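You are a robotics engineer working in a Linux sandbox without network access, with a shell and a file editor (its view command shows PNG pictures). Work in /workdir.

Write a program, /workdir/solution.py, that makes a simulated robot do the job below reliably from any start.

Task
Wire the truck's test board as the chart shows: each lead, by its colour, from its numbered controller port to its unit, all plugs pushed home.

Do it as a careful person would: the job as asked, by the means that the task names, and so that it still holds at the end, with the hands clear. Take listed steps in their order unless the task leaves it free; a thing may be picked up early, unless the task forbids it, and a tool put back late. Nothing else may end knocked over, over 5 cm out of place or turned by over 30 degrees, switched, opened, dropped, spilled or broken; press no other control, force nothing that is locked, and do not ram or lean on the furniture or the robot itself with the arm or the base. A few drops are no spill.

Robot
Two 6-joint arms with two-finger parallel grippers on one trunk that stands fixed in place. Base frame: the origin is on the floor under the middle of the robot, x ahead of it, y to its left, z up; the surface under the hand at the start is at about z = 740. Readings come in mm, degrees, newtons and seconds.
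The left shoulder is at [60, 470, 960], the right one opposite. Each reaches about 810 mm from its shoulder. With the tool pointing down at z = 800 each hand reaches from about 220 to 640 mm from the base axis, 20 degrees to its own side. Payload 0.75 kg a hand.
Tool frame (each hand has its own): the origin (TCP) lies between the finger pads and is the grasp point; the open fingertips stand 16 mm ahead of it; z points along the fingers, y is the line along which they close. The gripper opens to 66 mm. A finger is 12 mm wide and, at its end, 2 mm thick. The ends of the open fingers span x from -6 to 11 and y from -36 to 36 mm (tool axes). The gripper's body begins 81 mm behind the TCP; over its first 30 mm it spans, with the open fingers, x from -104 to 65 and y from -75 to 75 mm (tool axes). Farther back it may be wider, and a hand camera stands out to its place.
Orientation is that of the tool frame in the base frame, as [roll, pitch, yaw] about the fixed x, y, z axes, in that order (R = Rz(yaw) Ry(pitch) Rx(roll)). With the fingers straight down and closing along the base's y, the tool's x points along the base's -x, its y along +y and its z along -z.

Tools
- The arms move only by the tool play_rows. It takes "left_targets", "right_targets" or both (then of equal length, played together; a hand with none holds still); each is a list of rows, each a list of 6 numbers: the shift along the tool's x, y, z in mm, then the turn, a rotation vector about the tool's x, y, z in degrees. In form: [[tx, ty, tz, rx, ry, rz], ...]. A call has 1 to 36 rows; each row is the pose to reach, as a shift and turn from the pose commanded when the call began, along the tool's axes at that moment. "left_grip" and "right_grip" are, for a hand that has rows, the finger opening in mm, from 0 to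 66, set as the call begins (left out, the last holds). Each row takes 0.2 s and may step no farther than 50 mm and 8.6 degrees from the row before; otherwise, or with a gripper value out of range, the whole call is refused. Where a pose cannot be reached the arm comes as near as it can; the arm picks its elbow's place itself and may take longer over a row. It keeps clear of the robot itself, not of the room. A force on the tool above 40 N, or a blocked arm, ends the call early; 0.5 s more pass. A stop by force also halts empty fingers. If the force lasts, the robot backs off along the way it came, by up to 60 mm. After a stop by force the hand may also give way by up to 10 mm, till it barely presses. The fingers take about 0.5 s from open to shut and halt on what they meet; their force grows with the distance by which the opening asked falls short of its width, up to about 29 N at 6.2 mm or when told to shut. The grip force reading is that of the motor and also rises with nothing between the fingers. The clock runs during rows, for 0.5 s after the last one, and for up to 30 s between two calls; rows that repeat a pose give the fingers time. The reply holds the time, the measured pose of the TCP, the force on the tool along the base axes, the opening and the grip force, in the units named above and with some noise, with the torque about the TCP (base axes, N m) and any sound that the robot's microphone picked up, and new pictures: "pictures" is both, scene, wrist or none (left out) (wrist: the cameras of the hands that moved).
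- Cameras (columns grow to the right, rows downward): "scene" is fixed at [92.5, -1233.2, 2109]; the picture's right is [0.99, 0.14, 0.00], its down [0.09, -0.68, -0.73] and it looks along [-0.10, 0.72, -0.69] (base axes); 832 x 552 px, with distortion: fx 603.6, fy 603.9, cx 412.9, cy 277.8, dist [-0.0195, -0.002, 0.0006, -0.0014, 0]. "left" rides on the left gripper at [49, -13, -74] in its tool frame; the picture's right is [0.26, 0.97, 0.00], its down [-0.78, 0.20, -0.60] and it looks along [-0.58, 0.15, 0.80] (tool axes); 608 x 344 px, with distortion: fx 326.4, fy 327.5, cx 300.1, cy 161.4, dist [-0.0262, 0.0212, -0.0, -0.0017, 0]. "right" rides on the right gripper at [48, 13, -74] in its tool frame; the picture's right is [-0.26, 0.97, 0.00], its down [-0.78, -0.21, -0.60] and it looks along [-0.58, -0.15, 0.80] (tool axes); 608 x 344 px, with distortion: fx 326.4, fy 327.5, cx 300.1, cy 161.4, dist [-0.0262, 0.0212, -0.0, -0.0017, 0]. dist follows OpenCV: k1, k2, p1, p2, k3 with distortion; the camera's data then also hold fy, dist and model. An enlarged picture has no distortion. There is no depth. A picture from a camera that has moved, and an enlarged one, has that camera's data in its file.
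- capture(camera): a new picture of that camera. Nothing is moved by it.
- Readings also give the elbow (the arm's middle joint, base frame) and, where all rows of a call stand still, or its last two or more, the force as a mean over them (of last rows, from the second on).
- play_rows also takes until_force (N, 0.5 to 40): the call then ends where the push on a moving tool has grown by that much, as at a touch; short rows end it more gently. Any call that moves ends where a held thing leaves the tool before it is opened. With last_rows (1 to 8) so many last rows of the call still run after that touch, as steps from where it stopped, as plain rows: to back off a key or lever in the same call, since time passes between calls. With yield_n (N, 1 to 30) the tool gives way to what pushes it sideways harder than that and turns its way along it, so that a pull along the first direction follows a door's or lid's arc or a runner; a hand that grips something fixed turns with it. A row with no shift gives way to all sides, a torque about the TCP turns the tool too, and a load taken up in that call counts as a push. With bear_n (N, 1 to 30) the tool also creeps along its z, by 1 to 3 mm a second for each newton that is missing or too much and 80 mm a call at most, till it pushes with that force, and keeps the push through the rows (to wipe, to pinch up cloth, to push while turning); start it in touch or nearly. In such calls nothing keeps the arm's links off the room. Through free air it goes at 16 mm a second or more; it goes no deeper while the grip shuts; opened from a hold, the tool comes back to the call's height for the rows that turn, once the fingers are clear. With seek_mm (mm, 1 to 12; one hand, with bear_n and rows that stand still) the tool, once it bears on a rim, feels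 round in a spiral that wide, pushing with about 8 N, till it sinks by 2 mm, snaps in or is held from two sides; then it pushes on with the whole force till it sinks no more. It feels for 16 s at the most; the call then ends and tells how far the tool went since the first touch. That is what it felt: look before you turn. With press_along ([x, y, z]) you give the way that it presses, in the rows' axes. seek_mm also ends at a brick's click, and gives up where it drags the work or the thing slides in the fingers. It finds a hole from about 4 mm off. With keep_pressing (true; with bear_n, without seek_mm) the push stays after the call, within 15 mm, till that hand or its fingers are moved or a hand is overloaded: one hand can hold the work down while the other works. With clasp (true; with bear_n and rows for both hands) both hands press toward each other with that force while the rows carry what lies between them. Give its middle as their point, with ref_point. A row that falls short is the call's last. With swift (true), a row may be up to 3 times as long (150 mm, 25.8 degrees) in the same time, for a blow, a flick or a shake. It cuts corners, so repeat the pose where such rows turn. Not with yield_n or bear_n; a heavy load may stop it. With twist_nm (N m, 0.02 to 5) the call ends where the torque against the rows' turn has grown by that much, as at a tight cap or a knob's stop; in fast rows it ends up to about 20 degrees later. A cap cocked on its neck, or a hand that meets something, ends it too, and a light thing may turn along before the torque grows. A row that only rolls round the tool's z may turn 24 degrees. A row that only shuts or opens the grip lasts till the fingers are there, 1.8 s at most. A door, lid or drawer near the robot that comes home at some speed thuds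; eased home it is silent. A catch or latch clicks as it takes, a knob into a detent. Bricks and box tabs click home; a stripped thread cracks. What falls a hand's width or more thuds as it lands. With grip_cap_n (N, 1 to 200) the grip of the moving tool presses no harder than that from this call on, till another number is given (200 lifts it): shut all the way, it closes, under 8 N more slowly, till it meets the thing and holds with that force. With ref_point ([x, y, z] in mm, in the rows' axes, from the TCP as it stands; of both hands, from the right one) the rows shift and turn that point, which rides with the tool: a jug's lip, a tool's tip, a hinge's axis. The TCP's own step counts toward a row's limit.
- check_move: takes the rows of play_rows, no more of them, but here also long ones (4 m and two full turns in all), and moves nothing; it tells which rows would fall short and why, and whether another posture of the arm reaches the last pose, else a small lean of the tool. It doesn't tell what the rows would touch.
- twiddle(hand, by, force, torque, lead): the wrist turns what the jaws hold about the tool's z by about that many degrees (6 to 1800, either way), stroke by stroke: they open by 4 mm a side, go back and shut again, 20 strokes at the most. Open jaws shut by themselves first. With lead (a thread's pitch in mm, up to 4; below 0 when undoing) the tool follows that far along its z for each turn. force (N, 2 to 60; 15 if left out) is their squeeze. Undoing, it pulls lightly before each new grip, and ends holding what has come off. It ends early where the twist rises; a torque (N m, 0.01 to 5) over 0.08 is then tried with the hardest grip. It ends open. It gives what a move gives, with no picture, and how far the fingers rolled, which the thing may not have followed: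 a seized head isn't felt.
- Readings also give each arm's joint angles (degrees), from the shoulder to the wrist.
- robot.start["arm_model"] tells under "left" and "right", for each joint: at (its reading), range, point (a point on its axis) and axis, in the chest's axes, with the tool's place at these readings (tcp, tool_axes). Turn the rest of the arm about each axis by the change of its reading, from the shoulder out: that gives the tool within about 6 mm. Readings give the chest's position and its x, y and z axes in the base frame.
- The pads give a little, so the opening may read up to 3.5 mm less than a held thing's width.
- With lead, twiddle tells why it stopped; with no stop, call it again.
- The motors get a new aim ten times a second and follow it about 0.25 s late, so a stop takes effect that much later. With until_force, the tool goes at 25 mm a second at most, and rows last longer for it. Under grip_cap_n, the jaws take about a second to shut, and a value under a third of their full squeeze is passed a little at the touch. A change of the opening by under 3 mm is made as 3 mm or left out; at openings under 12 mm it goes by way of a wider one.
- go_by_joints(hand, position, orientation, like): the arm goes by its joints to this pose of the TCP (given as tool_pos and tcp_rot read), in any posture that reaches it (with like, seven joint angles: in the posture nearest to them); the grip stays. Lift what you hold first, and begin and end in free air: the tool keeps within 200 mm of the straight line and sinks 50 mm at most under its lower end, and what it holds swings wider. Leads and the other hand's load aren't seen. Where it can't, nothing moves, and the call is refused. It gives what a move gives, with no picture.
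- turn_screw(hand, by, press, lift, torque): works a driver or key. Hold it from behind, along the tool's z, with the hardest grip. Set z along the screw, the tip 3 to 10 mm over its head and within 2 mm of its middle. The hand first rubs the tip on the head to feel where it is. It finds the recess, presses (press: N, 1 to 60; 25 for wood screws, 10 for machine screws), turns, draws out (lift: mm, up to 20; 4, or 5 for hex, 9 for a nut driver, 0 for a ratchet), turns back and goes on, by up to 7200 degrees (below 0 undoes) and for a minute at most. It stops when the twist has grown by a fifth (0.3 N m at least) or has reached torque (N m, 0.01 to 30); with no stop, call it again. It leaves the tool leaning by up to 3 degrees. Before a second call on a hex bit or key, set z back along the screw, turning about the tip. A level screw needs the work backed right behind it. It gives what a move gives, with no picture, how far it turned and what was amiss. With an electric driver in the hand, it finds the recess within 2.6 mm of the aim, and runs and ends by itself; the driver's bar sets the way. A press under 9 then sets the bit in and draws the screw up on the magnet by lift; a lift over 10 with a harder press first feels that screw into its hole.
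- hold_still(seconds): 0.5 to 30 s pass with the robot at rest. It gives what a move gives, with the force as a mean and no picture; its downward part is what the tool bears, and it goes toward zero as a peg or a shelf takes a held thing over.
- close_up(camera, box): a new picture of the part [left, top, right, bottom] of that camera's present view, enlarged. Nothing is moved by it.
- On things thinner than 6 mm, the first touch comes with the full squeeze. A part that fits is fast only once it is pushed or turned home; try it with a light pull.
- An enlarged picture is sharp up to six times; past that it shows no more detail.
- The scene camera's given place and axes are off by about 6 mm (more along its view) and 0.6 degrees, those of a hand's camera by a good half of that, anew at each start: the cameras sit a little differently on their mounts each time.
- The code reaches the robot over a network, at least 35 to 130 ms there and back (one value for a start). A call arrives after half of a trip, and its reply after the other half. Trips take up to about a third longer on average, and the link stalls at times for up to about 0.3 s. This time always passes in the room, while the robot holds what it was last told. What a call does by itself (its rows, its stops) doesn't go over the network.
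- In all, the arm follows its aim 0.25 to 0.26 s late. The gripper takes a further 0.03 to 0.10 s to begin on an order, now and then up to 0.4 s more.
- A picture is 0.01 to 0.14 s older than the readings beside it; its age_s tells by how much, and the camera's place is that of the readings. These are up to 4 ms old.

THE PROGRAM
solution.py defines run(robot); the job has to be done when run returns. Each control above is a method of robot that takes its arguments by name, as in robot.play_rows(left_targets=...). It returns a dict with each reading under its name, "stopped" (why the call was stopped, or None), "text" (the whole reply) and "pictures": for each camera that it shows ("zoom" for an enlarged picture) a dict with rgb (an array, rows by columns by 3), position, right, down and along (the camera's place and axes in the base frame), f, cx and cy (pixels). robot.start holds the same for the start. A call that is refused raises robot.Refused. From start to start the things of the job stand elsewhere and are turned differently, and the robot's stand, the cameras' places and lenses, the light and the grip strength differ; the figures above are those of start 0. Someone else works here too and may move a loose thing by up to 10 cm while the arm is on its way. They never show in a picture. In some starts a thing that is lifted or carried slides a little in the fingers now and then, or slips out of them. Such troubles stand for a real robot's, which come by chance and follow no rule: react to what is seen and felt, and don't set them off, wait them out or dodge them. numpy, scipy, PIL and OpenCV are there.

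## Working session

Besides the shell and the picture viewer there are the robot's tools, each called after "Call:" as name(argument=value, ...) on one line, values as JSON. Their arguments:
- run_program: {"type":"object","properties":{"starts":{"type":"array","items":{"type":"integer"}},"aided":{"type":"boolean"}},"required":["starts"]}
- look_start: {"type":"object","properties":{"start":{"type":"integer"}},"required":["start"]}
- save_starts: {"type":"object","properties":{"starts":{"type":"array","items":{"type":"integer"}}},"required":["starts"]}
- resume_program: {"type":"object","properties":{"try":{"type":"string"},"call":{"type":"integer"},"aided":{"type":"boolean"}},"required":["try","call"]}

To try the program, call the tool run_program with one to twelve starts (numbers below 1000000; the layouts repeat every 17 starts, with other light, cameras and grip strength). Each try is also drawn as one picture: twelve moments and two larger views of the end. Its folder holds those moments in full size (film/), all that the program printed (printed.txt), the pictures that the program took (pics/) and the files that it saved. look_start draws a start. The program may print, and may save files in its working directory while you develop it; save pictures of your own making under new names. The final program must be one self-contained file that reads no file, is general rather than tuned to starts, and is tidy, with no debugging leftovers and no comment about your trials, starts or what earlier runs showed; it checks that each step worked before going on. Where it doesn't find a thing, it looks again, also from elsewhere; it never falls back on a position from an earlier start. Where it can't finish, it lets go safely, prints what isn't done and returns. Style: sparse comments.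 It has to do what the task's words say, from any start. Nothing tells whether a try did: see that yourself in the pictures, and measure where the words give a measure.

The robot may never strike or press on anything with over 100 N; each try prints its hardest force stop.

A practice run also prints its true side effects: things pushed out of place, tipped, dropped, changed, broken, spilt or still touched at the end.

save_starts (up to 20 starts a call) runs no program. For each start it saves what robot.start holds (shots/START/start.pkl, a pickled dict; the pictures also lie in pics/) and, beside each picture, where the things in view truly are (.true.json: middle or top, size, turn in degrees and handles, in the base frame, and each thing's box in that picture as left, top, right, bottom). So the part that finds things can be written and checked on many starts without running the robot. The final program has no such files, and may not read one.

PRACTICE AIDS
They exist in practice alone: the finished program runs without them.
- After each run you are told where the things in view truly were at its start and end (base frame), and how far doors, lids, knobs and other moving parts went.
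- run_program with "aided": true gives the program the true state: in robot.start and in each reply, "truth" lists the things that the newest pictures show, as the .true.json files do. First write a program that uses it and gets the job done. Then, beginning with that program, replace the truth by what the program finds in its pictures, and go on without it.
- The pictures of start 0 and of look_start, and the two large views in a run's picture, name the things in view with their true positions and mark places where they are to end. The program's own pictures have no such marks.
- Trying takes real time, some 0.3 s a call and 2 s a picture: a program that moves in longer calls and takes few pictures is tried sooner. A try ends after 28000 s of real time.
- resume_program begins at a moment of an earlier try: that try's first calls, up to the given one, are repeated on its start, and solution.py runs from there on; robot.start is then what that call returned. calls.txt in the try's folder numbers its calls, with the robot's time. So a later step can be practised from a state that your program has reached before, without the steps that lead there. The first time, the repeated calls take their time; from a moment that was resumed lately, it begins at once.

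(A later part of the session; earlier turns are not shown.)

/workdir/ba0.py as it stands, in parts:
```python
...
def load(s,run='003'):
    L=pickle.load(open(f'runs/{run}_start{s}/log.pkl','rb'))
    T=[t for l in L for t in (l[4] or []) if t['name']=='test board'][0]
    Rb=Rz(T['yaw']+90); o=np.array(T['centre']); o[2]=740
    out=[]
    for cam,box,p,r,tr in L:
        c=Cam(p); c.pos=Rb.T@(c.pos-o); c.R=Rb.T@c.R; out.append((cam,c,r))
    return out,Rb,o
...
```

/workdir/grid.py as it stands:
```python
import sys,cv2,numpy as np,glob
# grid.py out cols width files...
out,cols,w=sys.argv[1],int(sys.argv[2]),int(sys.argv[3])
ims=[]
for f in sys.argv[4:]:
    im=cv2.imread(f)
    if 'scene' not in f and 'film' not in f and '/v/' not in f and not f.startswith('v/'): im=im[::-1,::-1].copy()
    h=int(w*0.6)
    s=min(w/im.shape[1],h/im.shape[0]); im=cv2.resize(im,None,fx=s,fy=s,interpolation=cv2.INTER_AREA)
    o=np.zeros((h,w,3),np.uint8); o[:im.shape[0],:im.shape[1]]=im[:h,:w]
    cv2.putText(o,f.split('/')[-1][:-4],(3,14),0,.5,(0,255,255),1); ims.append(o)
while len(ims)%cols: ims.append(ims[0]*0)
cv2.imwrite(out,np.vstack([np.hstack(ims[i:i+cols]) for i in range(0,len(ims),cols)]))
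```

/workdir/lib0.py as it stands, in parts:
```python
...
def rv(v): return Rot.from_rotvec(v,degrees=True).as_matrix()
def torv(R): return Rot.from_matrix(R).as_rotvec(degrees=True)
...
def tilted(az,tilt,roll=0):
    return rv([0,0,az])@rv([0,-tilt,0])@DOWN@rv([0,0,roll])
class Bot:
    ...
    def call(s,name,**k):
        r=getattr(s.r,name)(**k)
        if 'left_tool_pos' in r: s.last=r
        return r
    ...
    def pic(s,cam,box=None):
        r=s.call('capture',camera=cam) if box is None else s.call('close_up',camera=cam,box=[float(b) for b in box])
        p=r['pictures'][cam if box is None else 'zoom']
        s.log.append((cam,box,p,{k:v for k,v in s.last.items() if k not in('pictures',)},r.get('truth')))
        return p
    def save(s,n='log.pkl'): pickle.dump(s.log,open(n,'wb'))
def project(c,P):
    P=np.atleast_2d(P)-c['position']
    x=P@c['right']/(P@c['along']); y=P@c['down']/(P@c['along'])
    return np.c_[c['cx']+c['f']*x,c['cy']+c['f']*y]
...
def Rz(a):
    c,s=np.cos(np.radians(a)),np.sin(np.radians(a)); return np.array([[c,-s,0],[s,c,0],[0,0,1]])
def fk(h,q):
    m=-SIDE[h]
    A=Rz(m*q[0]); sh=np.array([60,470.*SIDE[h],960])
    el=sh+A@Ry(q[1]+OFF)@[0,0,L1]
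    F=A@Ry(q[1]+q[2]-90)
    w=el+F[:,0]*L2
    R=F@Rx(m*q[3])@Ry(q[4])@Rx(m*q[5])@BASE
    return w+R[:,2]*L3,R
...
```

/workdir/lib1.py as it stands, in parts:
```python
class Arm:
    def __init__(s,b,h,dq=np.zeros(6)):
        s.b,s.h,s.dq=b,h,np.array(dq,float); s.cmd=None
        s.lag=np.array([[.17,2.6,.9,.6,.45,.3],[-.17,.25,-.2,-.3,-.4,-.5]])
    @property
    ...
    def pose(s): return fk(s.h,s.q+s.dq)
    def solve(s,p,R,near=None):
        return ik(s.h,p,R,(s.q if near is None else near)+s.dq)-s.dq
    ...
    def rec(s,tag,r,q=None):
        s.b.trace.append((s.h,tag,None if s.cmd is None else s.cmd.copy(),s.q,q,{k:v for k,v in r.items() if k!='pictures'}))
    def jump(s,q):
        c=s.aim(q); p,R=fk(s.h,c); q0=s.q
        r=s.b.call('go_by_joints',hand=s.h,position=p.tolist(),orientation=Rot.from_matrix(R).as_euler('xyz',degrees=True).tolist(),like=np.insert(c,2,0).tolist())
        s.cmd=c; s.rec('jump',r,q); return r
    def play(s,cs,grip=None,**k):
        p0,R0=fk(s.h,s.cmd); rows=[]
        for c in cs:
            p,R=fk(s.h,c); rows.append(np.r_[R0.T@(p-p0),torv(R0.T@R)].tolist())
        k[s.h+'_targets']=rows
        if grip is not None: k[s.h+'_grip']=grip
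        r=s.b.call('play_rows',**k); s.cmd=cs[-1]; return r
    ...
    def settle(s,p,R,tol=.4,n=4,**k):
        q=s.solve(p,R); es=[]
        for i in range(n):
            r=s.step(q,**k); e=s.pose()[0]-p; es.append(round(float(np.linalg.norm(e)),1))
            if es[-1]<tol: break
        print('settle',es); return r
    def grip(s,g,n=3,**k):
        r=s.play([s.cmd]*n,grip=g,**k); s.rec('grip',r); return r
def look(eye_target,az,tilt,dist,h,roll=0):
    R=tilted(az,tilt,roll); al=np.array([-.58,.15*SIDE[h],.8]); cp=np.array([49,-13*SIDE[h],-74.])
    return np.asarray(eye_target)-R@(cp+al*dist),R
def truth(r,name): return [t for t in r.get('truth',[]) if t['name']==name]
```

```bash
cd /workdir; python3 grid.py v/a.png 3 520 $(ls runs/005_start0/pics/*.png | tail -n +4); cat > t.py <<'E'
from lib0 import *
T=pickle.load(open('runs/005_start0/trace.pkl','rb'))
pq=None
for h,tag,c,q,qt,r in T[:26]:
    if h!='right': continue
    print(tag,'dc',c-pc if pq is not None else 0,'dq',q-pq if pq is not None else 0,'e',q-c,'miss',q-qt if qt is not None else '',r['right_ft_force'])
    pq=q;pc=c
E
python3 t.py
```

```text
jump dc 0 dq 0 e [ 0.14  0.29  0.68  0.2  -0.16 -0.08] miss [-0.03  0.04 -0.22 -0.4   0.24  0.42] [-4.3, -4.3, 1.2]
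grip dc [0. 0. 0. 0. 0. 0.] dq [-0.04  0.4  -0.56 -0.03  0.25 -0.06] e [ 0.1   0.69  0.12  0.17  0.09 -0.14] miss  [-7.0, -7.1, 0.7]
step dc [ 0.34  3.24  2.47  0.96 -5.46  0.  ] dq [ 0.11  2.49  3.36  0.9  -5.97  0.1 ] e [-0.13 -0.06  1.01  0.11 -0.43 -0.05] miss [ 0.04 -0.31  1.21  0.41 -0.88  0.15] [1.2, 2.8, 0.5]
step dc [-0.34  0.31 -1.1  -0.9   0.85  0.  ] dq [ 0.01  0.5  -0.98 -0.96  0.79  0.03] e [ 0.22  0.13  1.14  0.05 -0.48 -0.02] miss [ 0.05  0.19  0.24 -0.55 -0.08  0.18] [-7.6, -6.7, 1.2]
step dc [ 0.   -2.66 -0.24  0.49  0.08 -0.5 ] dq [-0.23 -0.12 -0.4   0.1   0.12 -0.31] e [-0.    2.67  0.97 -0.33 -0.44  0.17] miss [-0.17  0.07 -0.17 -0.44  0.04 -0.13] [-0.7, 0.3, -2.5]
step dc [0.34 0.   0.12 0.   0.   0.  ] dq [ 0.12  0.04 -0.32  0.17  0.29 -0.07] e [-0.23  2.7   0.53 -0.16 -0.15  0.1 ] miss [-0.06  0.1  -0.49 -0.28  0.33 -0.2 ] [3.2, 1.6, -1.8]
step dc [-0.31  2.95 -0.48  0.21  0.14  0.  ] dq [-0.03  0.66 -0.53  0.14  0.17 -0.28] e [ 0.05  0.42  0.48 -0.24 -0.12 -0.19] miss [ 0.06  0.29 -0.05 -0.07  0.03 -0.31] [-6.6, -7.2, 1.3]
step dc [ 0.   -2.47 -0.49  0.    0.    0.63] dq [-0.04 -0.25 -0.14  0.12 -0.19  0.61] e [ 0.01  2.64  0.83 -0.12 -0.31 -0.2 ] miss [ 0.02  0.04 -0.18  0.05 -0.16  0.3 ] [-0.4, -0.5, -2.9]
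step dc [ 0.   -0.04  0.    0.   -0.03 -0.31] dq [ 0.03  0.05 -0.18 -0.09  0.12  0.01] e [ 0.05  2.73  0.65 -0.21 -0.17  0.12] miss [ 0.05  0.09 -0.36 -0.04 -0.04  0.31] [2.1, 2.7, -1.9]
step dc [0. 0. 0. 0. 0. 0.] dq [-0.   -0.02 -0.08  0.01  0.   -0.01] e [ 0.04  2.71  0.57 -0.2  -0.16  0.12] miss [ 0.05  0.07 -0.44 -0.03 -0.04  0.3 ] [2.6, 1.5, -2.3]
step dc [ 0.44  0.03 -0.05  0.12  0.04  0.  ] dq [ 0.31 -0.04 -0.79  0.12  0.64 -0.02] e [-0.09  2.65 -0.17 -0.2   0.43  0.1 ] miss [ 0.08  0.01 -1.18 -0.04  0.56  0.01] [5.1, 5.4, -1.7]
step dc [-0.17  0.    0.    0.    0.19  0.  ] dq [ 0.03 -0.05  0.18  0.18 -0.21 -0.03] e [ 0.1   2.59  0.01 -0.02  0.03  0.06] miss [ 0.11 -0.05 -1.01  0.15  0.35 -0.02] [6.6, 7.6, -1.5]
step dc [ 0.    2.22  1.01 -0.22 -0.35  0.  ] dq [-0.04  0.12  1.2  -0.18 -0.53 -0.  ] e [ 0.06  0.49  0.2   0.02 -0.15  0.06] miss [ 0.06  0.07  0.19 -0.04 -0.19 -0.02] [-1.4, -1.5, 0.1]
step dc [ 0.   -2.22  0.18  0.   -0.4   0.  ] dq [ 0.02 -0.26  0.81 -0.03 -0.55 -0.04] e [ 0.08  2.45  0.83 -0.01 -0.3   0.02] miss [ 0.08 -0.19  1.   -0.06 -0.73 -0.07] [8.0, 8.9, -2.3]
step dc [-0.14 -0.5   0.    0.   -0.31  0.  ] dq [ 0.   -0.11 -0.06  0.02 -0.03  0.  ] e [ 0.22  2.85  0.77  0.01 -0.02  0.02] miss [ 0.22  0.4  -0.06  0.01 -0.46  0.05] [0.9, 0.5, -2.4]
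step dc [ 0.  0. -0.  0.  0.  0.] dq [-0.02 -0.04 -0.04  0.04 -0.01  0.07] e [ 0.19  2.8   0.73  0.05 -0.03  0.09] miss [ 0.2   0.35 -0.1   0.05 -0.47  0.12] [0.0, 0.8, -2.7]
step dc [0. 0. 0. 0. 0. 0.] dq [-0.01 -0.03 -0.02  0.   -0.04 -0.01] e [ 0.18  2.77  0.71  0.05 -0.08  0.08] miss [ 0.18  0.32 -0.12  0.05 -0.51  0.11] [0.6, 0.4, -2.8]
step dc [0. 0. 0. 0. 0. 0.] dq [-0.01 -0.05 -0.03  0.   -0.02 -0.01] e [ 0.17  2.72  0.68  0.06 -0.1   0.07] miss [ 0.17  0.27 -0.15  0.06 -0.54  0.1 ] [1.0, 1.5, -2.3]
step dc [ 0.   -0.39  0.97  0.    0.    0.  ] dq [-0.01 -0.03 -0.07  0.05  0.1  -0.1 ] e [ 0.15  3.08 -0.36  0.11 -0.01 -0.04] miss [ 0.16  0.63 -1.19  0.11  0.15 -0.05] [7.2, 7.8, -2.2]
step dc [ 0.    0.    0.   -0.01  0.15  0.  ] dq [ 0.   -0.07  0.2  -0.04  0.27 -0.  ] e [ 0.16  3.01 -0.16  0.08  0.12 -0.04] miss [ 0.16  0.56 -0.99  0.07  0.42 -0.05] [1.4, 1.2, -2.3]
step dc [0.   0.   0.99 0.   0.   0.  ] dq [-0.   -0.04  0.26 -0.04  0.18 -0.  ] e [ 0.15  2.97 -0.89  0.05  0.3  -0.04] miss [ 0.16  0.52 -0.73  0.03  0.61 -0.05] [5.0, 4.8, -1.3]
step dc [0.   0.   0.73 0.   0.   0.  ] dq [ 0.01 -0.07  1.81 -0.14 -0.54 -0.01] e [ 0.17  2.89  0.18 -0.09 -0.24 -0.05] miss [ 0.17  0.44  1.07 -0.11  0.06 -0.07] [7.9, 8.1, -2.7]
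step dc [-0.    2.61 -1.68  0.03 -0.23  0.  ] dq [-0.04  0.62 -2.17  0.1   0.25 -0.1 ] e [ 0.13  0.91 -0.32 -0.02  0.24 -0.15] miss [ 0.13  0.5  -0.15 -0.   -0.07 -0.13] [-7.5, -7.0, 0.8]
step dc [ 0.   -2.03 -0.35  0.    0.07  0.  ] dq [-0.09 -0.08  0.37 -0.   -0.39  0.22] e [ 0.04  2.87  0.39 -0.02 -0.21  0.07] miss [ 0.05  0.42  0.22 -0.01 -0.45  0.08] [7.6, 9.2, -2.4]
step dc [0.  0.  0.5 0.  0.  0. ] dq [-0.03 -0.    0.49  0.04  0.02 -0.  ] e [ 0.01  2.87  0.38  0.02 -0.19  0.06] miss [ 0.02  0.42  0.7   0.04 -0.43  0.08] [7.9, 8.8, -2.2]
```

View /workdir/v/a.png

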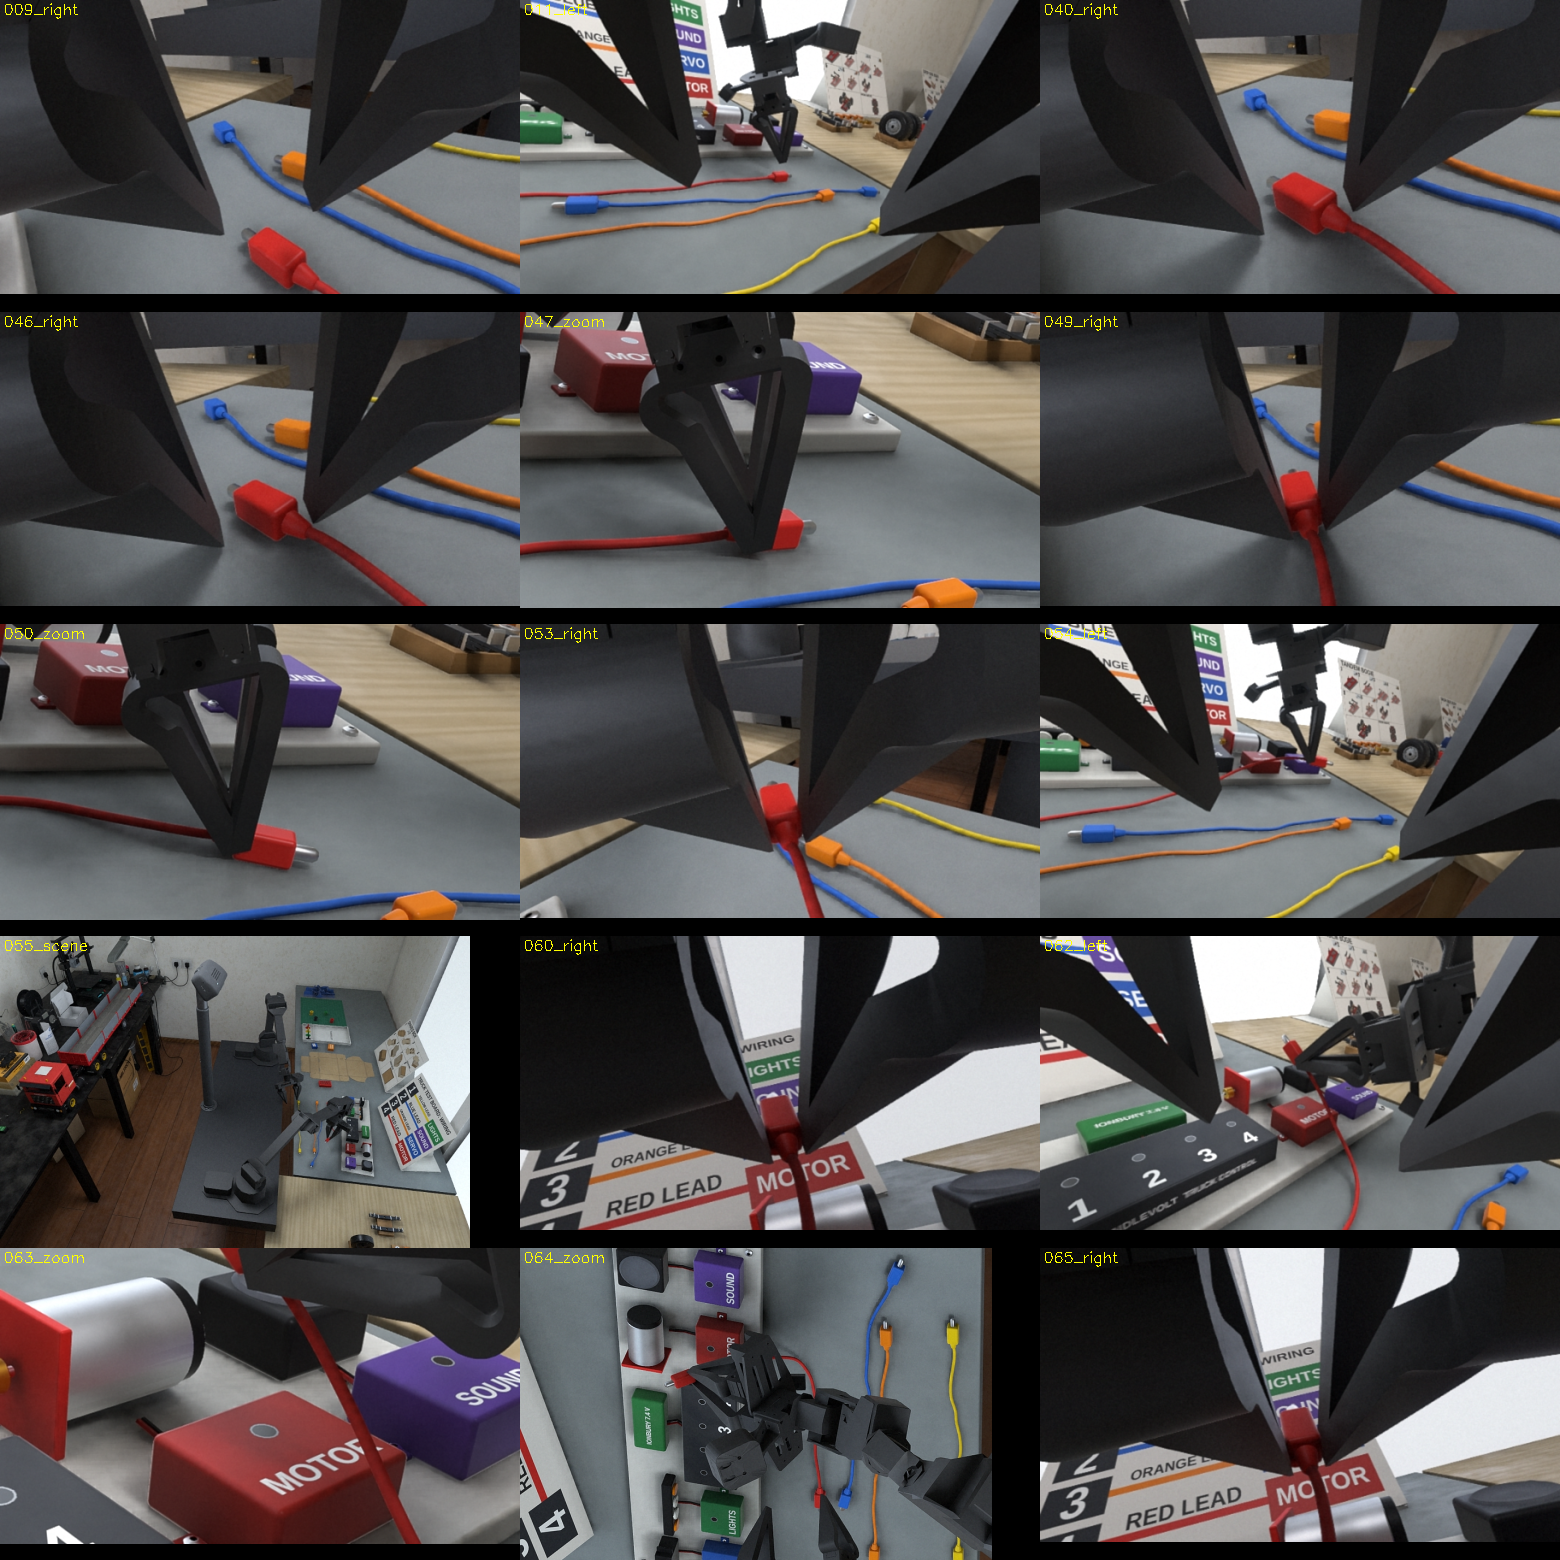

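```bash
cd /workdir; cat lib0.py lib1.py > solution.py; cat >> solution.py <<'E'
def run(robot):
    b=Bot(robot); b.trace=[]
    A=Arm(b,'right')
    try:
        A.jump(A.solve([500,-130,900],tilted(15,62)))
        for i in range(3): A.rec('hold',b.call('hold_still',seconds=1))
        for j,st,n in [(0,.08,10),(1,.3,14),(2,.2,12),(3,.2,9),(4,.2,9),(5,.2,9)]:
            for sg in [1]*(n//2+2)+[-1]*(n+2)+[1]*n:
                c=A.cmd.copy(); c[j]+=sg*st
                A.rec(f'j{j}',A.play([c]))
        for i in range(3): A.rec('hold',b.call('hold_still',seconds=3))
        c=A.cmd.copy()
        for i in range(4):
            d=c+[8,-10,10,20,-10,20]
            A.rec('out',A.play([c+(d-c)*k/8 for k in range(1,9)]+[d]*2))
            A.rec('back',A.play([d+(c-d)*k/8 for k in range(1,9)]+[c]*2))
    finally:
        b.save(); pickle.dump(b.trace,open('trace.pkl','wb'))
E
cat > plot.py <<'E'
import cv2,numpy as np
def plot(series,w=400,h=300,title=''):
    im=np.full((h,w,3),255,np.uint8); A=np.vstack([np.c_[x,y] for x,y in series]); lo,hi=A.min(0),A.max(0)+1e-9
    for (x,y),col in zip(series,[(200,0,0),(0,0,220),(0,150,0),(0,150,200),(150,0,150),(0,0,0)]):
        P=((np.c_[x,y]-lo)/(hi-lo)*[w-50,-(h-45)]+[42,h-22]).astype(np.int32)
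        cv2.polylines(im,[P],False,col)
        for p in P: cv2.circle(im,tuple(map(int,p)),2,col,-1)
    for t,p in [(f'{lo[0]:.2f}',(40,h-5)),(f'{hi[0]:.2f}',(w-50,h-5)),(f'{lo[1]:.2f}',(0,h-22)),(f'{hi[1]:.2f}',(0,28)),(title,(60,14))]: cv2.putText(im,t,p,0,.4,(0,0,0))
    return im
E
```

```text
(no output)
```

Call:
run_program(starts=[0])

```text
start 0: the program ran to its end; ended at 184 s after 195 calls; force stops 0; side effects: none; picture: runs/006_start0/film.png
truly, at the start (base frame, mm): orange lead middle [363.0, 22.0, 743.0]; orange plug middle [376.0, 194.0, 746.0], turned -84.0 degrees; orange plug middle [351.0, -150.0, 746.0], turned -107.0 degrees; yellow lead middle [277.0, 9.0, 743.0]; yellow plug middle [273.0, 182.0, 746.0], turned -79.0 degrees; yellow plug middle [279.0, -163.0, 746.0], turned -108.0 degrees; red lead middle [428.0, 51.0, 743.0]; red plug middle [444.0, 224.0, 746.0], turned -70.0 degrees; red plug middle [411.0, -120.0, 746.0], turned -125.0 degrees; blue lead middle [378.0, -67.0, 743.0]; blue plug middle [408.0, 103.0, 746.0], turned -67.0 degrees; blue plug middle [338.0, -234.0, 746.0], turned -127.0 degrees; test board middle [572.0, -1.0, 768.0], turned -95.0 degrees; printed battery cover middle [430.0, 360.0, 749.0], turned -85.0 degrees
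truly, at the end (base frame, mm): orange lead middle [363.0, 22.0, 743.0]; orange plug middle [376.0, 194.0, 746.0], turned -84.0 degrees; orange plug middle [351.0, -150.0, 746.0], turned -107.0 degrees; yellow lead middle [277.0, 9.0, 743.0]; yellow plug middle [273.0, 182.0, 746.0], turned -79.0 degrees; yellow plug middle [279.0, -163.0, 746.0], turned -108.0 degrees; red lead middle [428.0, 51.0, 743.0]; red plug middle [444.0, 224.0, 746.0], turned -70.0 degrees; red plug middle [411.0, -120.0, 746.0], turned -125.0 degrees; blue lead middle [378.0, -67.0, 743.0]; blue plug middle [408.0, 103.0, 746.0], turned -67.0 degrees; blue plug middle [338.0, -234.0, 746.0], turned -127.0 degrees; test board middle [572.0, -1.0, 768.0], turned -95.0 degrees; wiring chart middle [832.0, 9.0, 873.0], turned -84.0 degrees; leaf spring middle [630.0, -474.0, 767.0], turned -90.0 degrees; spring rest middle [630.0, -500.0, 752.0], turned -90.0 degrees
```

```bash
cd /workdir; cat > t.py <<'E'
from lib0 import *
from plot import *
T=pickle.load(open('runs/006_start0/trace.pkl','rb'))
def jac(h,q):
    p,R=fk(h,q); J=[]
    for j in range(6):
        d=q.copy(); d[j]+=.01; p1,R1=fk(h,d); J.append(np.r_[(p1-p)/1000/np.radians(.01),torv(R1@R.T)/.01])
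    return np.array(J).T
ims=[]
for j in range(6):
    S=[t for t in T if t[1]==f'j{j}']
    c=np.array([t[2] for t in S]); q=np.array([t[3] for t in S]); n=np.arange(len(S))
    tau=np.array([jac('right',t[3]).T@np.r_[t[5]['right_ft_force'],t[5]['right_moment']] for t in S])
    k=np.polyfit(q[:,j]-c[:,j],tau[:,j],1)
    print(j,'K Nm/deg',k,'resid',np.std(tau[:,j]-np.polyval(k,q[:,j]-c[:,j])).round(3),'others move',np.ptp(q,axis=0))
    ims.append(plot([(n,c[:,j]),(n,q[:,j]),(n,c[:,j]+tau[:,j]/k[0]-k[1]/k[0])],title=f'j{j}',h=260))
cv2.imwrite('v/a.png',np.vstack([np.hstack(ims[:3]),np.hstack(ims[3:])]))
for t in T:
    if t[1] in('jump','hold','out','back'): print(t[1],t[3],t[3]-t[2],jac('right',t[3]).T@np.r_[t[5]['right_ft_force'],t[5]['right_moment']])
E
python3 t.py
```

```text
0 K Nm/deg [ 0.38 -0.11] resid 0.249 others move [0.51 0.21 0.29 1.27 0.61 1.18]
1 K Nm/deg [ 1.05 -1.05] resid 0.265 others move [0.15 2.64 0.19 2.09 0.5  2.2 ]
2 K Nm/deg [ 1.96 -0.91] resid 0.453 others move [0.17 0.35 2.23 2.38 0.54 2.23]
3 K Nm/deg [0.1  0.03] resid 0.064 others move [0.18 0.18 0.14 2.87 0.43 1.67]
4 K Nm/deg [0.15 0.06] resid 0.118 others move [0.13 0.14 0.3  1.5  2.05 1.34]
5 K Nm/deg [0.03 0.01] resid 0.029 others move [0.14 0.08 0.26 1.78 0.55 2.94]
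jump [  47.5    25.98  108.67 -112.03   30.41  131.89] [ 0.17  0.27  0.03 -0.08  0.23  0.29] [ 0.38 -0.82 -0.52 -0.08  0.15  0.04]
hold [  47.51   26.1   108.56 -111.73   30.44  131.59] [ 0.18  0.38 -0.08  0.23  0.26 -0.01] [ 0.15 -1.53 -1.2  -0.23  0.33 -0.01]
hold [  47.5    26.13  108.64 -111.9    30.48  131.73] [ 0.17  0.42 -0.    0.06  0.3   0.14] [ 0.03 -1.12 -0.82 -0.13  0.28  0.01]
hold [  47.44   26.11  108.77 -112.13   30.35  131.91] [ 0.11  0.4   0.14 -0.17  0.17  0.31] [ 0.14 -0.15  0.06 -0.04  0.05 -0.04]
hold [  47.72   28.72  110.08 -110.79   30.81  131.98] [-0.01  0.91  0.24  0.36 -0.16 -0.41] [ 0.15 -0.33 -0.59 -0.11  0.06  0.02]
hold [  47.69   28.71  110.15 -111.05   30.76  132.17] [-0.05  0.9   0.32  0.1  -0.22 -0.23] [ 0.26  0.2  -0.28 -0.05 -0.08  0.02]
hold [  47.73   28.74  110.14 -110.89   30.86  132.05] [-0.    0.93  0.3   0.27 -0.12 -0.34] [-0.1   0.15 -0.19 -0.01  0.02  0.02]
out [ 55.6   20.24 119.84 -91.65  20.97 153.08] [-0.13  2.43  0.   -0.49 -0.01  0.69] [-0.03  1.15 -0.64 -0.14 -0.15 -0.05]
back [  48.     27.87  110.41 -110.16   30.64  132.02] [ 0.26  0.06  0.57  0.99 -0.34 -0.37] [-0.15 -0.8   0.45  0.13  0.17  0.02]
out [ 55.43  19.89 119.89 -91.31  20.93 152.36] [-0.31  2.08  0.05 -0.15 -0.04 -0.04] [ 0.51  0.95 -1.04 -0.19 -0.37 -0.03]
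back [  47.81   27.86  110.53 -110.54   30.27  131.98] [ 0.07  0.05  0.7   0.62 -0.71 -0.41] [-0.2  -0.23  1.21  0.28  0.06  0.03]
out [ 55.81  19.95 119.89 -91.1   21.24 152.53] [0.07 2.14 0.06 0.06 0.27 0.13] [ 0.59  1.09 -0.84 -0.12 -0.41  0.01]
back [  47.95   28.02  110.38 -110.42   30.5   131.96] [ 0.21  0.21  0.54  0.73 -0.48 -0.43] [-0.11 -0.12  1.07  0.28  0.03  0.06]
out [ 55.59  20.17 119.66 -90.49  21.25 151.8 ] [-0.14  2.36 -0.18  0.67  0.27 -0.59] [ 0.29  0.66 -0.83 -0.19 -0.22 -0.06]
back [  47.68   27.95  110.58 -111.03   30.31  132.72] [-0.05  0.13  0.74  0.13 -0.67  0.33] [-0.28 -0.57  0.87  0.25  0.17  0.05]
```

View /workdir/v/a.png

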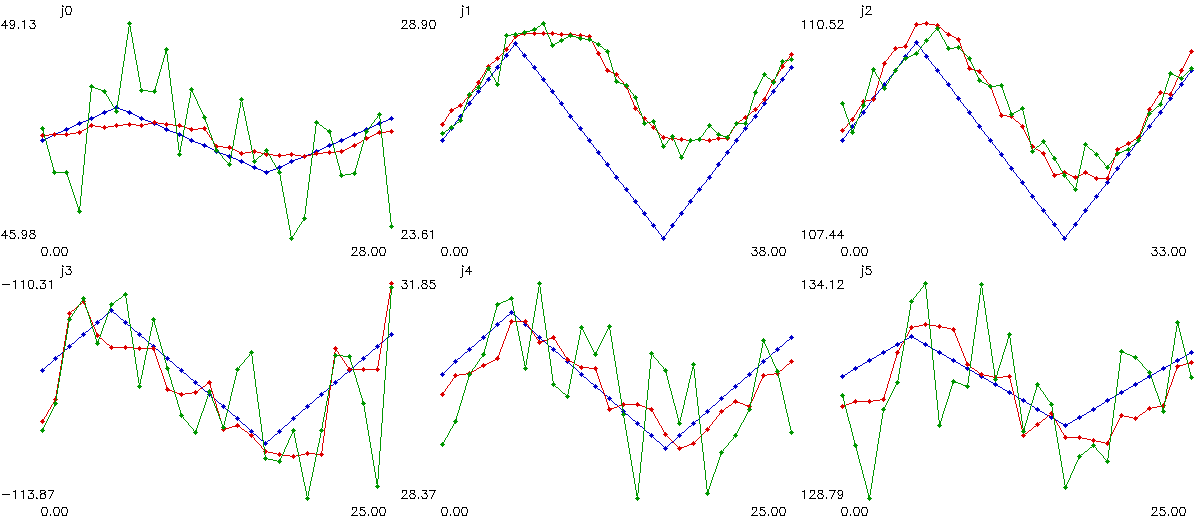

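```bash
cd /workdir; python3 - <<'E'
s=open('lib1.py').read()
s=s.replace("        for j in range(6):\n            if abs(d[j])>.15: s.lag[int(d[j]>0),j]=s.q[j]-s.cmd[j]","        for j in range(3):\n            if abs(d[j])>.3: s.lag[int(d[j]>0),j]+=.3*(s.q[j]-s.cmd[j]-s.lag[int(d[j]>0),j])")
s=s.replace("[[.17,2.6,.9,.6,.45,.3],[-.17,.25,-.2,-.3,-.4,-.5]]","[[.17,2.5,.8,.3,.3,.2],[-.17,.25,-.1,-.2,-.3,-.2]]")
open('lib1.py','w').write(s)
E
cat lib0.py lib1.py > solution.py; cat >> solution.py <<'E'
def run(robot):
    b=Bot(robot); b.trace=[]
    A=Arm(b,'right',[-0.76,-0.05,-0.24,0.09,1.76,-2.72]); Bm=Arm(b,'left',[-1.08,-0.6,1.23,2.57,-0.18,-5.29])
    try:
        P=np.array([411,-120,746.]); az=-97; phi=25
        R=tilted(az+180,-phi); p=P-R@[3,0,11]+[0,0,3]
        p2,R2=look([411,-120,770],-60,35,420,'left',-10); Bm.jump(Bm.solve(p2,R2))
        A.jump(A.solve(p+[0,0,60],R)); print(A.q)
        A.grip(30)
        A.settle(p+[0,0,25],R,n=1); b.pic('right')
        A.settle(p,R,n=2,tol=1.5); b.pic('right'); b.pic('left',[250,115,360,180])
        r=A.grip(0,5); print(r['right_finger_gap'],r['right_grasp_force']); b.pic('right')
        A.settle(p+[0,0,80],R,n=1); b.pic('right'); b.pic('left')
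        Rb=Rz(-5); S=np.array([572,-1,740])+Rb@[-28,-130,34.5]
        R=tilted(10,90-phi); p=S+[0,0,20+15]-R@[3,0,11]
        q=A.solve(p+[-30,0,50],R); print(q)
        A.jump(q); b.pic('right'); A.settle(p,R,n=2); b.pic('right')
        p2,R2=look(S+[0,0,10],-65,30,280,'left'); Bm.jump(Bm.solve(p2,R2)); b.pic('left'); b.pic('left',[224,110,384,200])
        u=project(robot.start['pictures']['scene'],S)[0]
        b.pic('scene',[u[0]-110,u[1]-80,u[0]+70,u[1]+40])
        print(S,truth(b.call('capture',camera='right'),'red plug'),A.cmd.tolist(),Bm.cmd.tolist())
    finally:
        b.save(); pickle.dump(b.trace,open('trace.pkl','wb'))
E
```

```text
(no output)
```

Call:
run_program(starts=[0], aided=true)

```text
start 0: the program crashed; ended at 14 s after 15 calls; force stops 0; side effects: tw red lead b is still touched; picture: runs/007_start0/film.png
truly, at the start (base frame, mm): orange lead middle [363.0, 22.0, 743.0]; orange plug middle [376.0, 194.0, 746.0], turned -84.0 degrees; orange plug middle [351.0, -150.0, 746.0], turned -107.0 degrees; yellow lead middle [277.0, 9.0, 743.0]; yellow plug middle [273.0, 182.0, 746.0], turned -79.0 degrees; yellow plug middle [279.0, -163.0, 746.0], turned -108.0 degrees; red lead middle [428.0, 51.0, 743.0]; red plug middle [444.0, 224.0, 746.0], turned -70.0 degrees; red plug middle [411.0, -120.0, 746.0], turned -125.0 degrees; blue lead middle [378.0, -67.0, 743.0]; blue plug middle [408.0, 103.0, 746.0], turned -67.0 degrees; blue plug middle [338.0, -234.0, 746.0], turned -127.0 degrees; test board middle [572.0, -1.0, 768.0], turned -95.0 degrees; printed battery cover middle [430.0, 360.0, 749.0], turned -85.0 degrees
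truly, at the end (base frame, mm): orange lead middle [363.0, 22.0, 743.0]; orange plug middle [351.0, -150.0, 746.0], turned -107.0 degrees; yellow lead middle [277.0, 9.0, 743.0]; yellow plug middle [273.0, 182.0, 746.0], turned -79.0 degrees; yellow plug middle [279.0, -163.0, 746.0], turned -108.0 degrees; red lead middle [430.0, 40.0, 774.0]; red plug middle [411.0, -122.0, 825.0], turned 32.0 degrees; blue lead middle [378.0, -67.0, 743.0]; blue plug middle [408.0, 103.0, 746.0], turned -67.0 degrees; blue plug middle [338.0, -234.0, 746.0], turned -127.0 degrees; test board middle [572.0, -1.0, 768.0], turned -95.0 degrees; printed battery cover middle [430.0, 360.0, 749.0], turned -85.0 degrees; spares box right front ear middle [375.0, 437.0, 741.0], turned to -0.0 degrees (shut 90.0, open 0.0); leaf spring middle [630.0, -474.0, 767.0], turned -90.0 degrees; wiring chart middle [832.0, 9.0, 873.0], turned -84.0 degrees
truly, parts that move: spares box right front ear turns from 90 (shut) to 0 (open) degrees: -0 at the start, -0 to -0 on the way, -0 at the end
[ 51.41  56.08  49.74 -13.35  94.2  -28.64]
settle [1.6]
settle [2.0, 2.7]
10.8 28.9
settle [2.6]
[ 51.12  32.18 108.5   65.81 -41.78 -37.23]
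Traceback (most recent call last):
  File "solution.py", line 145, in run
    A.jump(q); b.pic('right'); A.settle(p,R,n=2); b.pic('right')
    ~~~~~~^^^
  File "solution.py", line 103, in jump
    r=s.b.call('go_by_joints',hand=s.h,position=p.tolist(),orientation=Rot.from_matrix(R).as_euler('xyz',degrees=True).tolist(),like=np.insert(c,2,0).tolist())
  File "solution.py", line 17, in call
    r=getattr(s.r,name)(**k)
Refused: it found no way there; nothing moved
```

```bash
cd /workdir; python3 - <<'E'
s=open('lib1.py').read()
s=s.replace("    def grip(s,g,n=3","""    def line(s,way,size=25,hold=1,**k):
        p0,R0=s.pose(); q=s.q; cs=[]; c=s.cmd
        for p,R in way:
            w=torv(R@R0.T); n=int(max(1,np.ceil(np.linalg.norm(p-p0)/size),np.ceil(np.linalg.norm(w)/5)))
            for i in range(1,n+1):
                q1=s.solve(p0+(p-p0)*i/n,rv(w*i/n)@R0,q); d=q1-q; q=q1
                c=np.where(np.abs(d)<.01,c,q-s.lag[(d>0).astype(int),np.arange(6)]); cs.append(c)
            p0,R0=p,R
        cs+=[c]*hold
        while cs:
            r=s.play(cs[:36],**k); cs=cs[36:]
        s.rec('line',r,q); print('line',s.pose()[0]-p,s.q,r[s.h+'_ft_force'],r['stopped']); return r
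    def grip(s,g,n=3""")
open('lib1.py','w').write(s)
s=open('solution.py').read()
s=s[s.index('def run(robot)'):].replace("A.jump(q); b.pic('right'); A.settle(p,R,n=2)","A.line([(p+[-30,0,50],R)]); b.pic('right'); A.line([(p,R)],size=8); A.settle(p,R,n=1)")
open('solution.py','w').write(open('lib0.py').read()+open('lib1.py').read()+s)
E
```

```text
(no output)
```

Call:
run_program(starts=[0], aided=true)

```text
start 0: the program ran to its end; ended at 25 s after 24 calls; force stops 0; side effects: tw red lead b is still touched; picture: runs/008_start0/film.png
truly, at the start (base frame, mm): orange lead middle [363.0, 22.0, 743.0]; orange plug middle [376.0, 194.0, 746.0], turned -84.0 degrees; orange plug middle [351.0, -150.0, 746.0], turned -107.0 degrees; yellow lead middle [277.0, 9.0, 743.0]; yellow plug middle [273.0, 182.0, 746.0], turned -79.0 degrees; yellow plug middle [279.0, -163.0, 746.0], turned -108.0 degrees; red lead middle [428.0, 51.0, 743.0]; red plug middle [444.0, 224.0, 746.0], turned -70.0 degrees; red plug middle [411.0, -120.0, 746.0], turned -125.0 degrees; blue lead middle [378.0, -67.0, 743.0]; blue plug middle [408.0, 103.0, 746.0], turned -67.0 degrees; blue plug middle [338.0, -234.0, 746.0], turned -127.0 degrees; test board middle [572.0, -1.0, 768.0], turned -95.0 degrees; printed battery cover middle [430.0, 360.0, 749.0], turned -85.0 degrees
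truly, at the end (base frame, mm): orange lead middle [363.0, 22.0, 743.0]; orange plug middle [376.0, 194.0, 746.0], turned -84.0 degrees; orange plug middle [351.0, -150.0, 746.0], turned -107.0 degrees; yellow lead middle [277.0, 9.0, 743.0]; yellow plug middle [273.0, 182.0, 746.0], turned -79.0 degrees; yellow plug middle [279.0, -163.0, 746.0], turned -108.0 degrees; red lead middle [528.0, -18.0, 802.0]; red plug middle [466.0, 122.0, 746.0], turned -17.0 degrees; red plug middle [538.0, -128.0, 803.0], turned -170.0 degrees; blue lead middle [378.0, -67.0, 743.0]; blue plug middle [408.0, 103.0, 746.0], turned -67.0 degrees; blue plug middle [338.0, -234.0, 746.0], turned -127.0 degrees; test board middle [572.0, -1.0, 768.0], turned -95.0 degrees; wiring chart middle [832.0, 9.0, 873.0], turned -84.0 degrees; printed battery cover middle [430.0, 360.0, 749.0], turned -85.0 degrees; leaf spring middle [630.0, -474.0, 767.0], turned -90.0 degrees
truly, parts that move: spares box right front ear turns from 90 (shut) to 0 (open) degrees: -0 at the start, -0 to -0 on the way, -0 at the end
[ 51.41  56.08  49.74 -13.35  94.2  -28.64]
settle [1.6]
settle [2.0, 2.7]
10.8 28.9
settle [2.6]
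[ 51.12  32.18 108.5   65.81 -41.78 -37.23]
line [1.11 0.58 1.18] [  50.97   32.07  108.3  -114.14   37.86  142.7 ] [-0.3, -2.1, 3.3] None
line [-1.48  0.96 -0.22] [  48.13   41.84  102.58 -121.9    38.29  149.79] [-3.6, -3.3, 2.1] None
settle [2.3]
[ 532.78 -128.06  774.5 ] [{'name': 'red plug', 'centre': [466.0, 122.0, 746.0], 'size': [12.0, 12.0, 40.0], 'yaw': -17.0, 'tilt': 90, 'foot_top_z': [740.0, 752.0]}, {'name': 'red plug', 'centre': [538.0, -128.0, 803.0], 'size': [12.0, 12.0, 40.0], 'yaw': -170.0, 'tilt': 2, 'foot_top_z': [783.0, 823.0]}] [47.80658021303601, 41.64701356320616, 101.65809325254017, -121.30414970726441, 37.90430567829039, 148.8650581492241] [48.529846034036254, 36.316908691780746, 79.21184595617578, 12.76959816095272, 35.36042531996859, -22.590733180677823]
```

```bash
cd /workdir; python3 grid.py v/a.png 3 520 $(ls runs/008_start0/pics/*.png | tail -n +4); tail -3 runs/008_start0/calls.txt
```

```text
22 25.2 s close_up
23 25.3 s close_up
24 25.4 s capture
```

View /workdir/v/a.png

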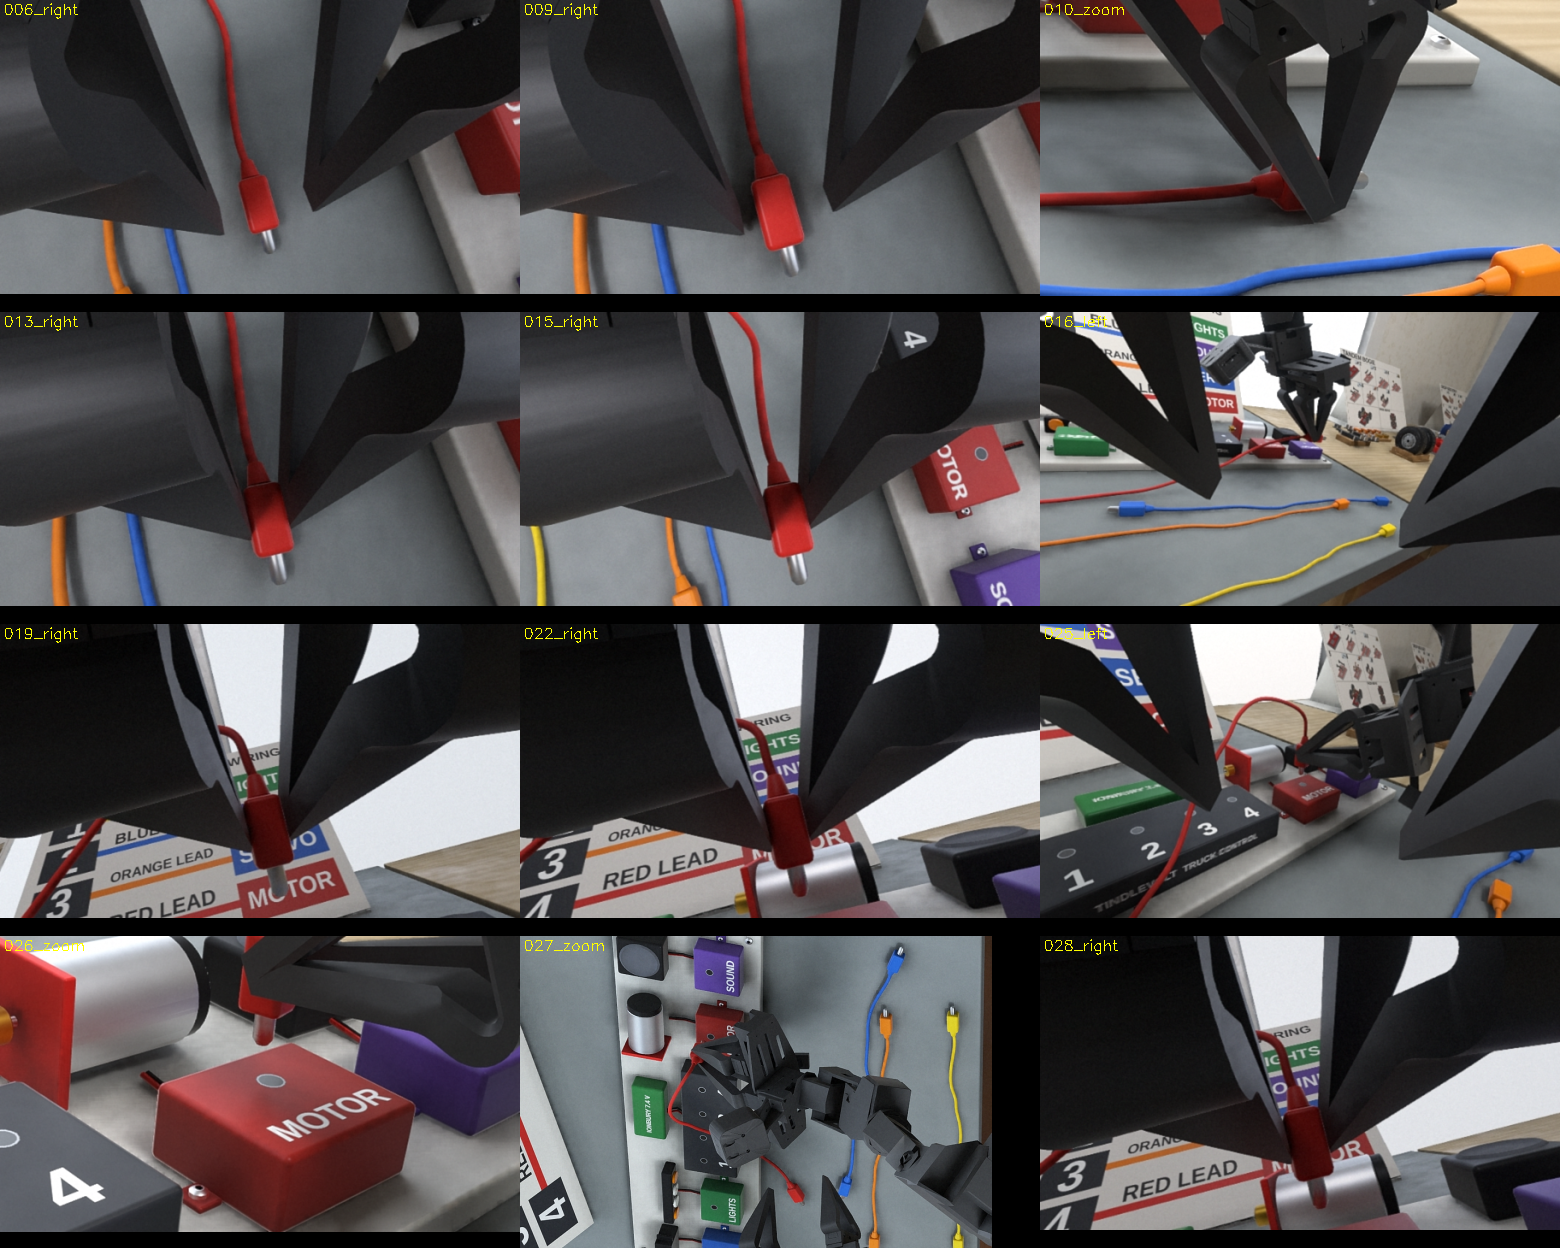

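```bash
cd /workdir; cat lib0.py lib1.py > solution.py; cat >> solution.py <<'E'
def run(robot):
    b=Bot(robot); b.trace=[]
    A=Arm(b,'right',[-0.76,-0.05,-0.24,0.09,1.76,-2.72])
    A.cmd=np.array([47.80658021303601, 41.64701356320616, 101.65809325254017, -121.30414970726441, 37.90430567829039, 148.8650581492241])
    def show(tag,r,pic=True):
        if pic:
            b.pic('left',[234,130,364,203]); T=[t for t in b.log[-1][4] if t['name']=='red plug' and t['centre'][2]>760]
        else: T=[]
        print(tag,A.pose()[0],r['right_ft_force'],r['stopped'],[(t['centre'],t['tilt']) for t in T],r['text'].split('chest axes')[1].split('\n',1)[1:])
    try:
        p,R=A.pose()
        p=p+[-4.5,0,-4]
        r=A.settle(p,R,n=3,tol=.7); show('hover',r)
        for i in range(1,9):
            q=A.solve(p-[0,0,3*i if i<6 else 15+(i-5)*8],R); c=q-np.array([0,.25,.7,0,0,0]); r=A.play([(A.cmd+c)/2,c]); show(f'down{i}',r)
        p0,R0=fk('right',A.cmd)
        r=b.call('play_rows',right_targets=[[0]*6]*10,bear_n=25,press_along=(R0.T@[0,0,-1]).tolist()); show('bear',r)
        r=b.call('play_rows',right_targets=[[0]*6]*3,right_grip=22); show('open',r)
    finally:
        b.save(); pickle.dump(b.trace,open('trace.pkl','wb'))
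E
```

```text
(no output)
```

Call:
resume_program(try="008_start0", call=24, aided=true)

```text
start 0: the program ran to its end; ended at 43 s after 24 calls; force stops 0; side effects: tw board is still touched; picture: runs/009_start0/film.png
truly, at the start (base frame, mm): orange lead middle [363.0, 22.0, 743.0]; orange plug middle [376.0, 194.0, 746.0], turned -84.0 degrees; orange plug middle [351.0, -150.0, 746.0], turned -107.0 degrees; yellow lead middle [277.0, 9.0, 743.0]; yellow plug middle [273.0, 182.0, 746.0], turned -79.0 degrees; yellow plug middle [279.0, -163.0, 746.0], turned -108.0 degrees; red lead middle [428.0, 51.0, 743.0]; red plug middle [444.0, 224.0, 746.0], turned -70.0 degrees; red plug middle [411.0, -120.0, 746.0], turned -125.0 degrees; blue lead middle [378.0, -67.0, 743.0]; blue plug middle [408.0, 103.0, 746.0], turned -67.0 degrees; blue plug middle [338.0, -234.0, 746.0], turned -127.0 degrees; test board middle [572.0, -1.0, 768.0], turned -95.0 degrees; printed battery cover middle [430.0, 360.0, 749.0], turned -85.0 degrees
truly, at the end (base frame, mm): orange lead middle [363.0, 22.0, 743.0]; orange plug middle [376.0, 194.0, 746.0], turned -84.0 degrees; orange plug middle [351.0, -150.0, 746.0], turned -107.0 degrees; yellow lead middle [277.0, 9.0, 743.0]; yellow plug middle [273.0, 182.0, 746.0], turned -79.0 degrees; yellow plug middle [279.0, -163.0, 746.0], turned -108.0 degrees; red lead middle [525.0, -12.0, 795.0]; red plug middle [462.0, 132.0, 746.0], turned -11.0 degrees; red plug middle [533.0, -128.0, 788.0], turned -171.0 degrees; blue lead middle [378.0, -67.0, 743.0]; blue plug middle [408.0, 103.0, 746.0], turned -67.0 degrees; blue plug middle [338.0, -234.0, 746.0], turned -127.0 degrees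; test board middle [573.0, -1.0, 768.0], turned -95.0 degrees; wiring chart middle [832.0, 9.0, 873.0], turned -84.0 degrees; leaf spring middle [630.0, -474.0, 767.0], turned -90.0 degrees; printed battery cover middle [430.0, 360.0, 749.0], turned -85.0 degrees
truly, parts that move: spares box right front ear turns from 90 (shut) to 0 (open) degrees: -0 at the start, -0 to -0 on the way, -0 at the end
settle [0.7, 2.0, 1.9]
hover [ 517.91 -131.1   809.62] [0.2, 1.7, 0.6] None [([532.0, -130.0, 798.0], 2)] []
down1 [ 517.63 -131.08  807.41] [-3.3, -3.0, 2.7] None [([532.0, -130.0, 796.0], 2)] []
down2 [ 518.86 -129.44  804.54] [-2.5, -3.4, 4.5] None [([533.0, -128.0, 793.0], 2)] []
down3 [ 518.94 -129.32  802.86] [-8.5, -5.3, 7.4] None [([533.0, -128.0, 791.0], 2)] []
down4 [ 518.83 -129.21  802.07] [-7.4, -6.0, 8.2] None [([533.0, -128.0, 790.0], 2)] []
down5 [ 518.92 -128.96  800.21] [-11.1, -9.0, 10.0] None [([533.0, -128.0, 789.0], 2)] []
down6 [ 520.66 -128.44  798.77] [-17.0, -12.4, 17.5] None [([534.0, -128.0, 788.0], 6)] []
down7 [ 522.41 -128.01  797.74] [-21.2, -16.2, 22.7] None [([535.0, -127.0, 788.0], 9)] []
down8 [ 524.47 -127.73  795.37] [-20.0, -16.2, 25.2] None [([535.0, -127.0, 788.0], 10)] []
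bear [ 528.34 -127.39  789.85] [-21.4, -17.3, 27.8] None [([535.0, -128.0, 788.0], 10)] []
open [ 527.53 -126.49  790.65] [-0.3, -0.3, 1.0] None [([533.0, -128.0, 788.0], 2)] []
```

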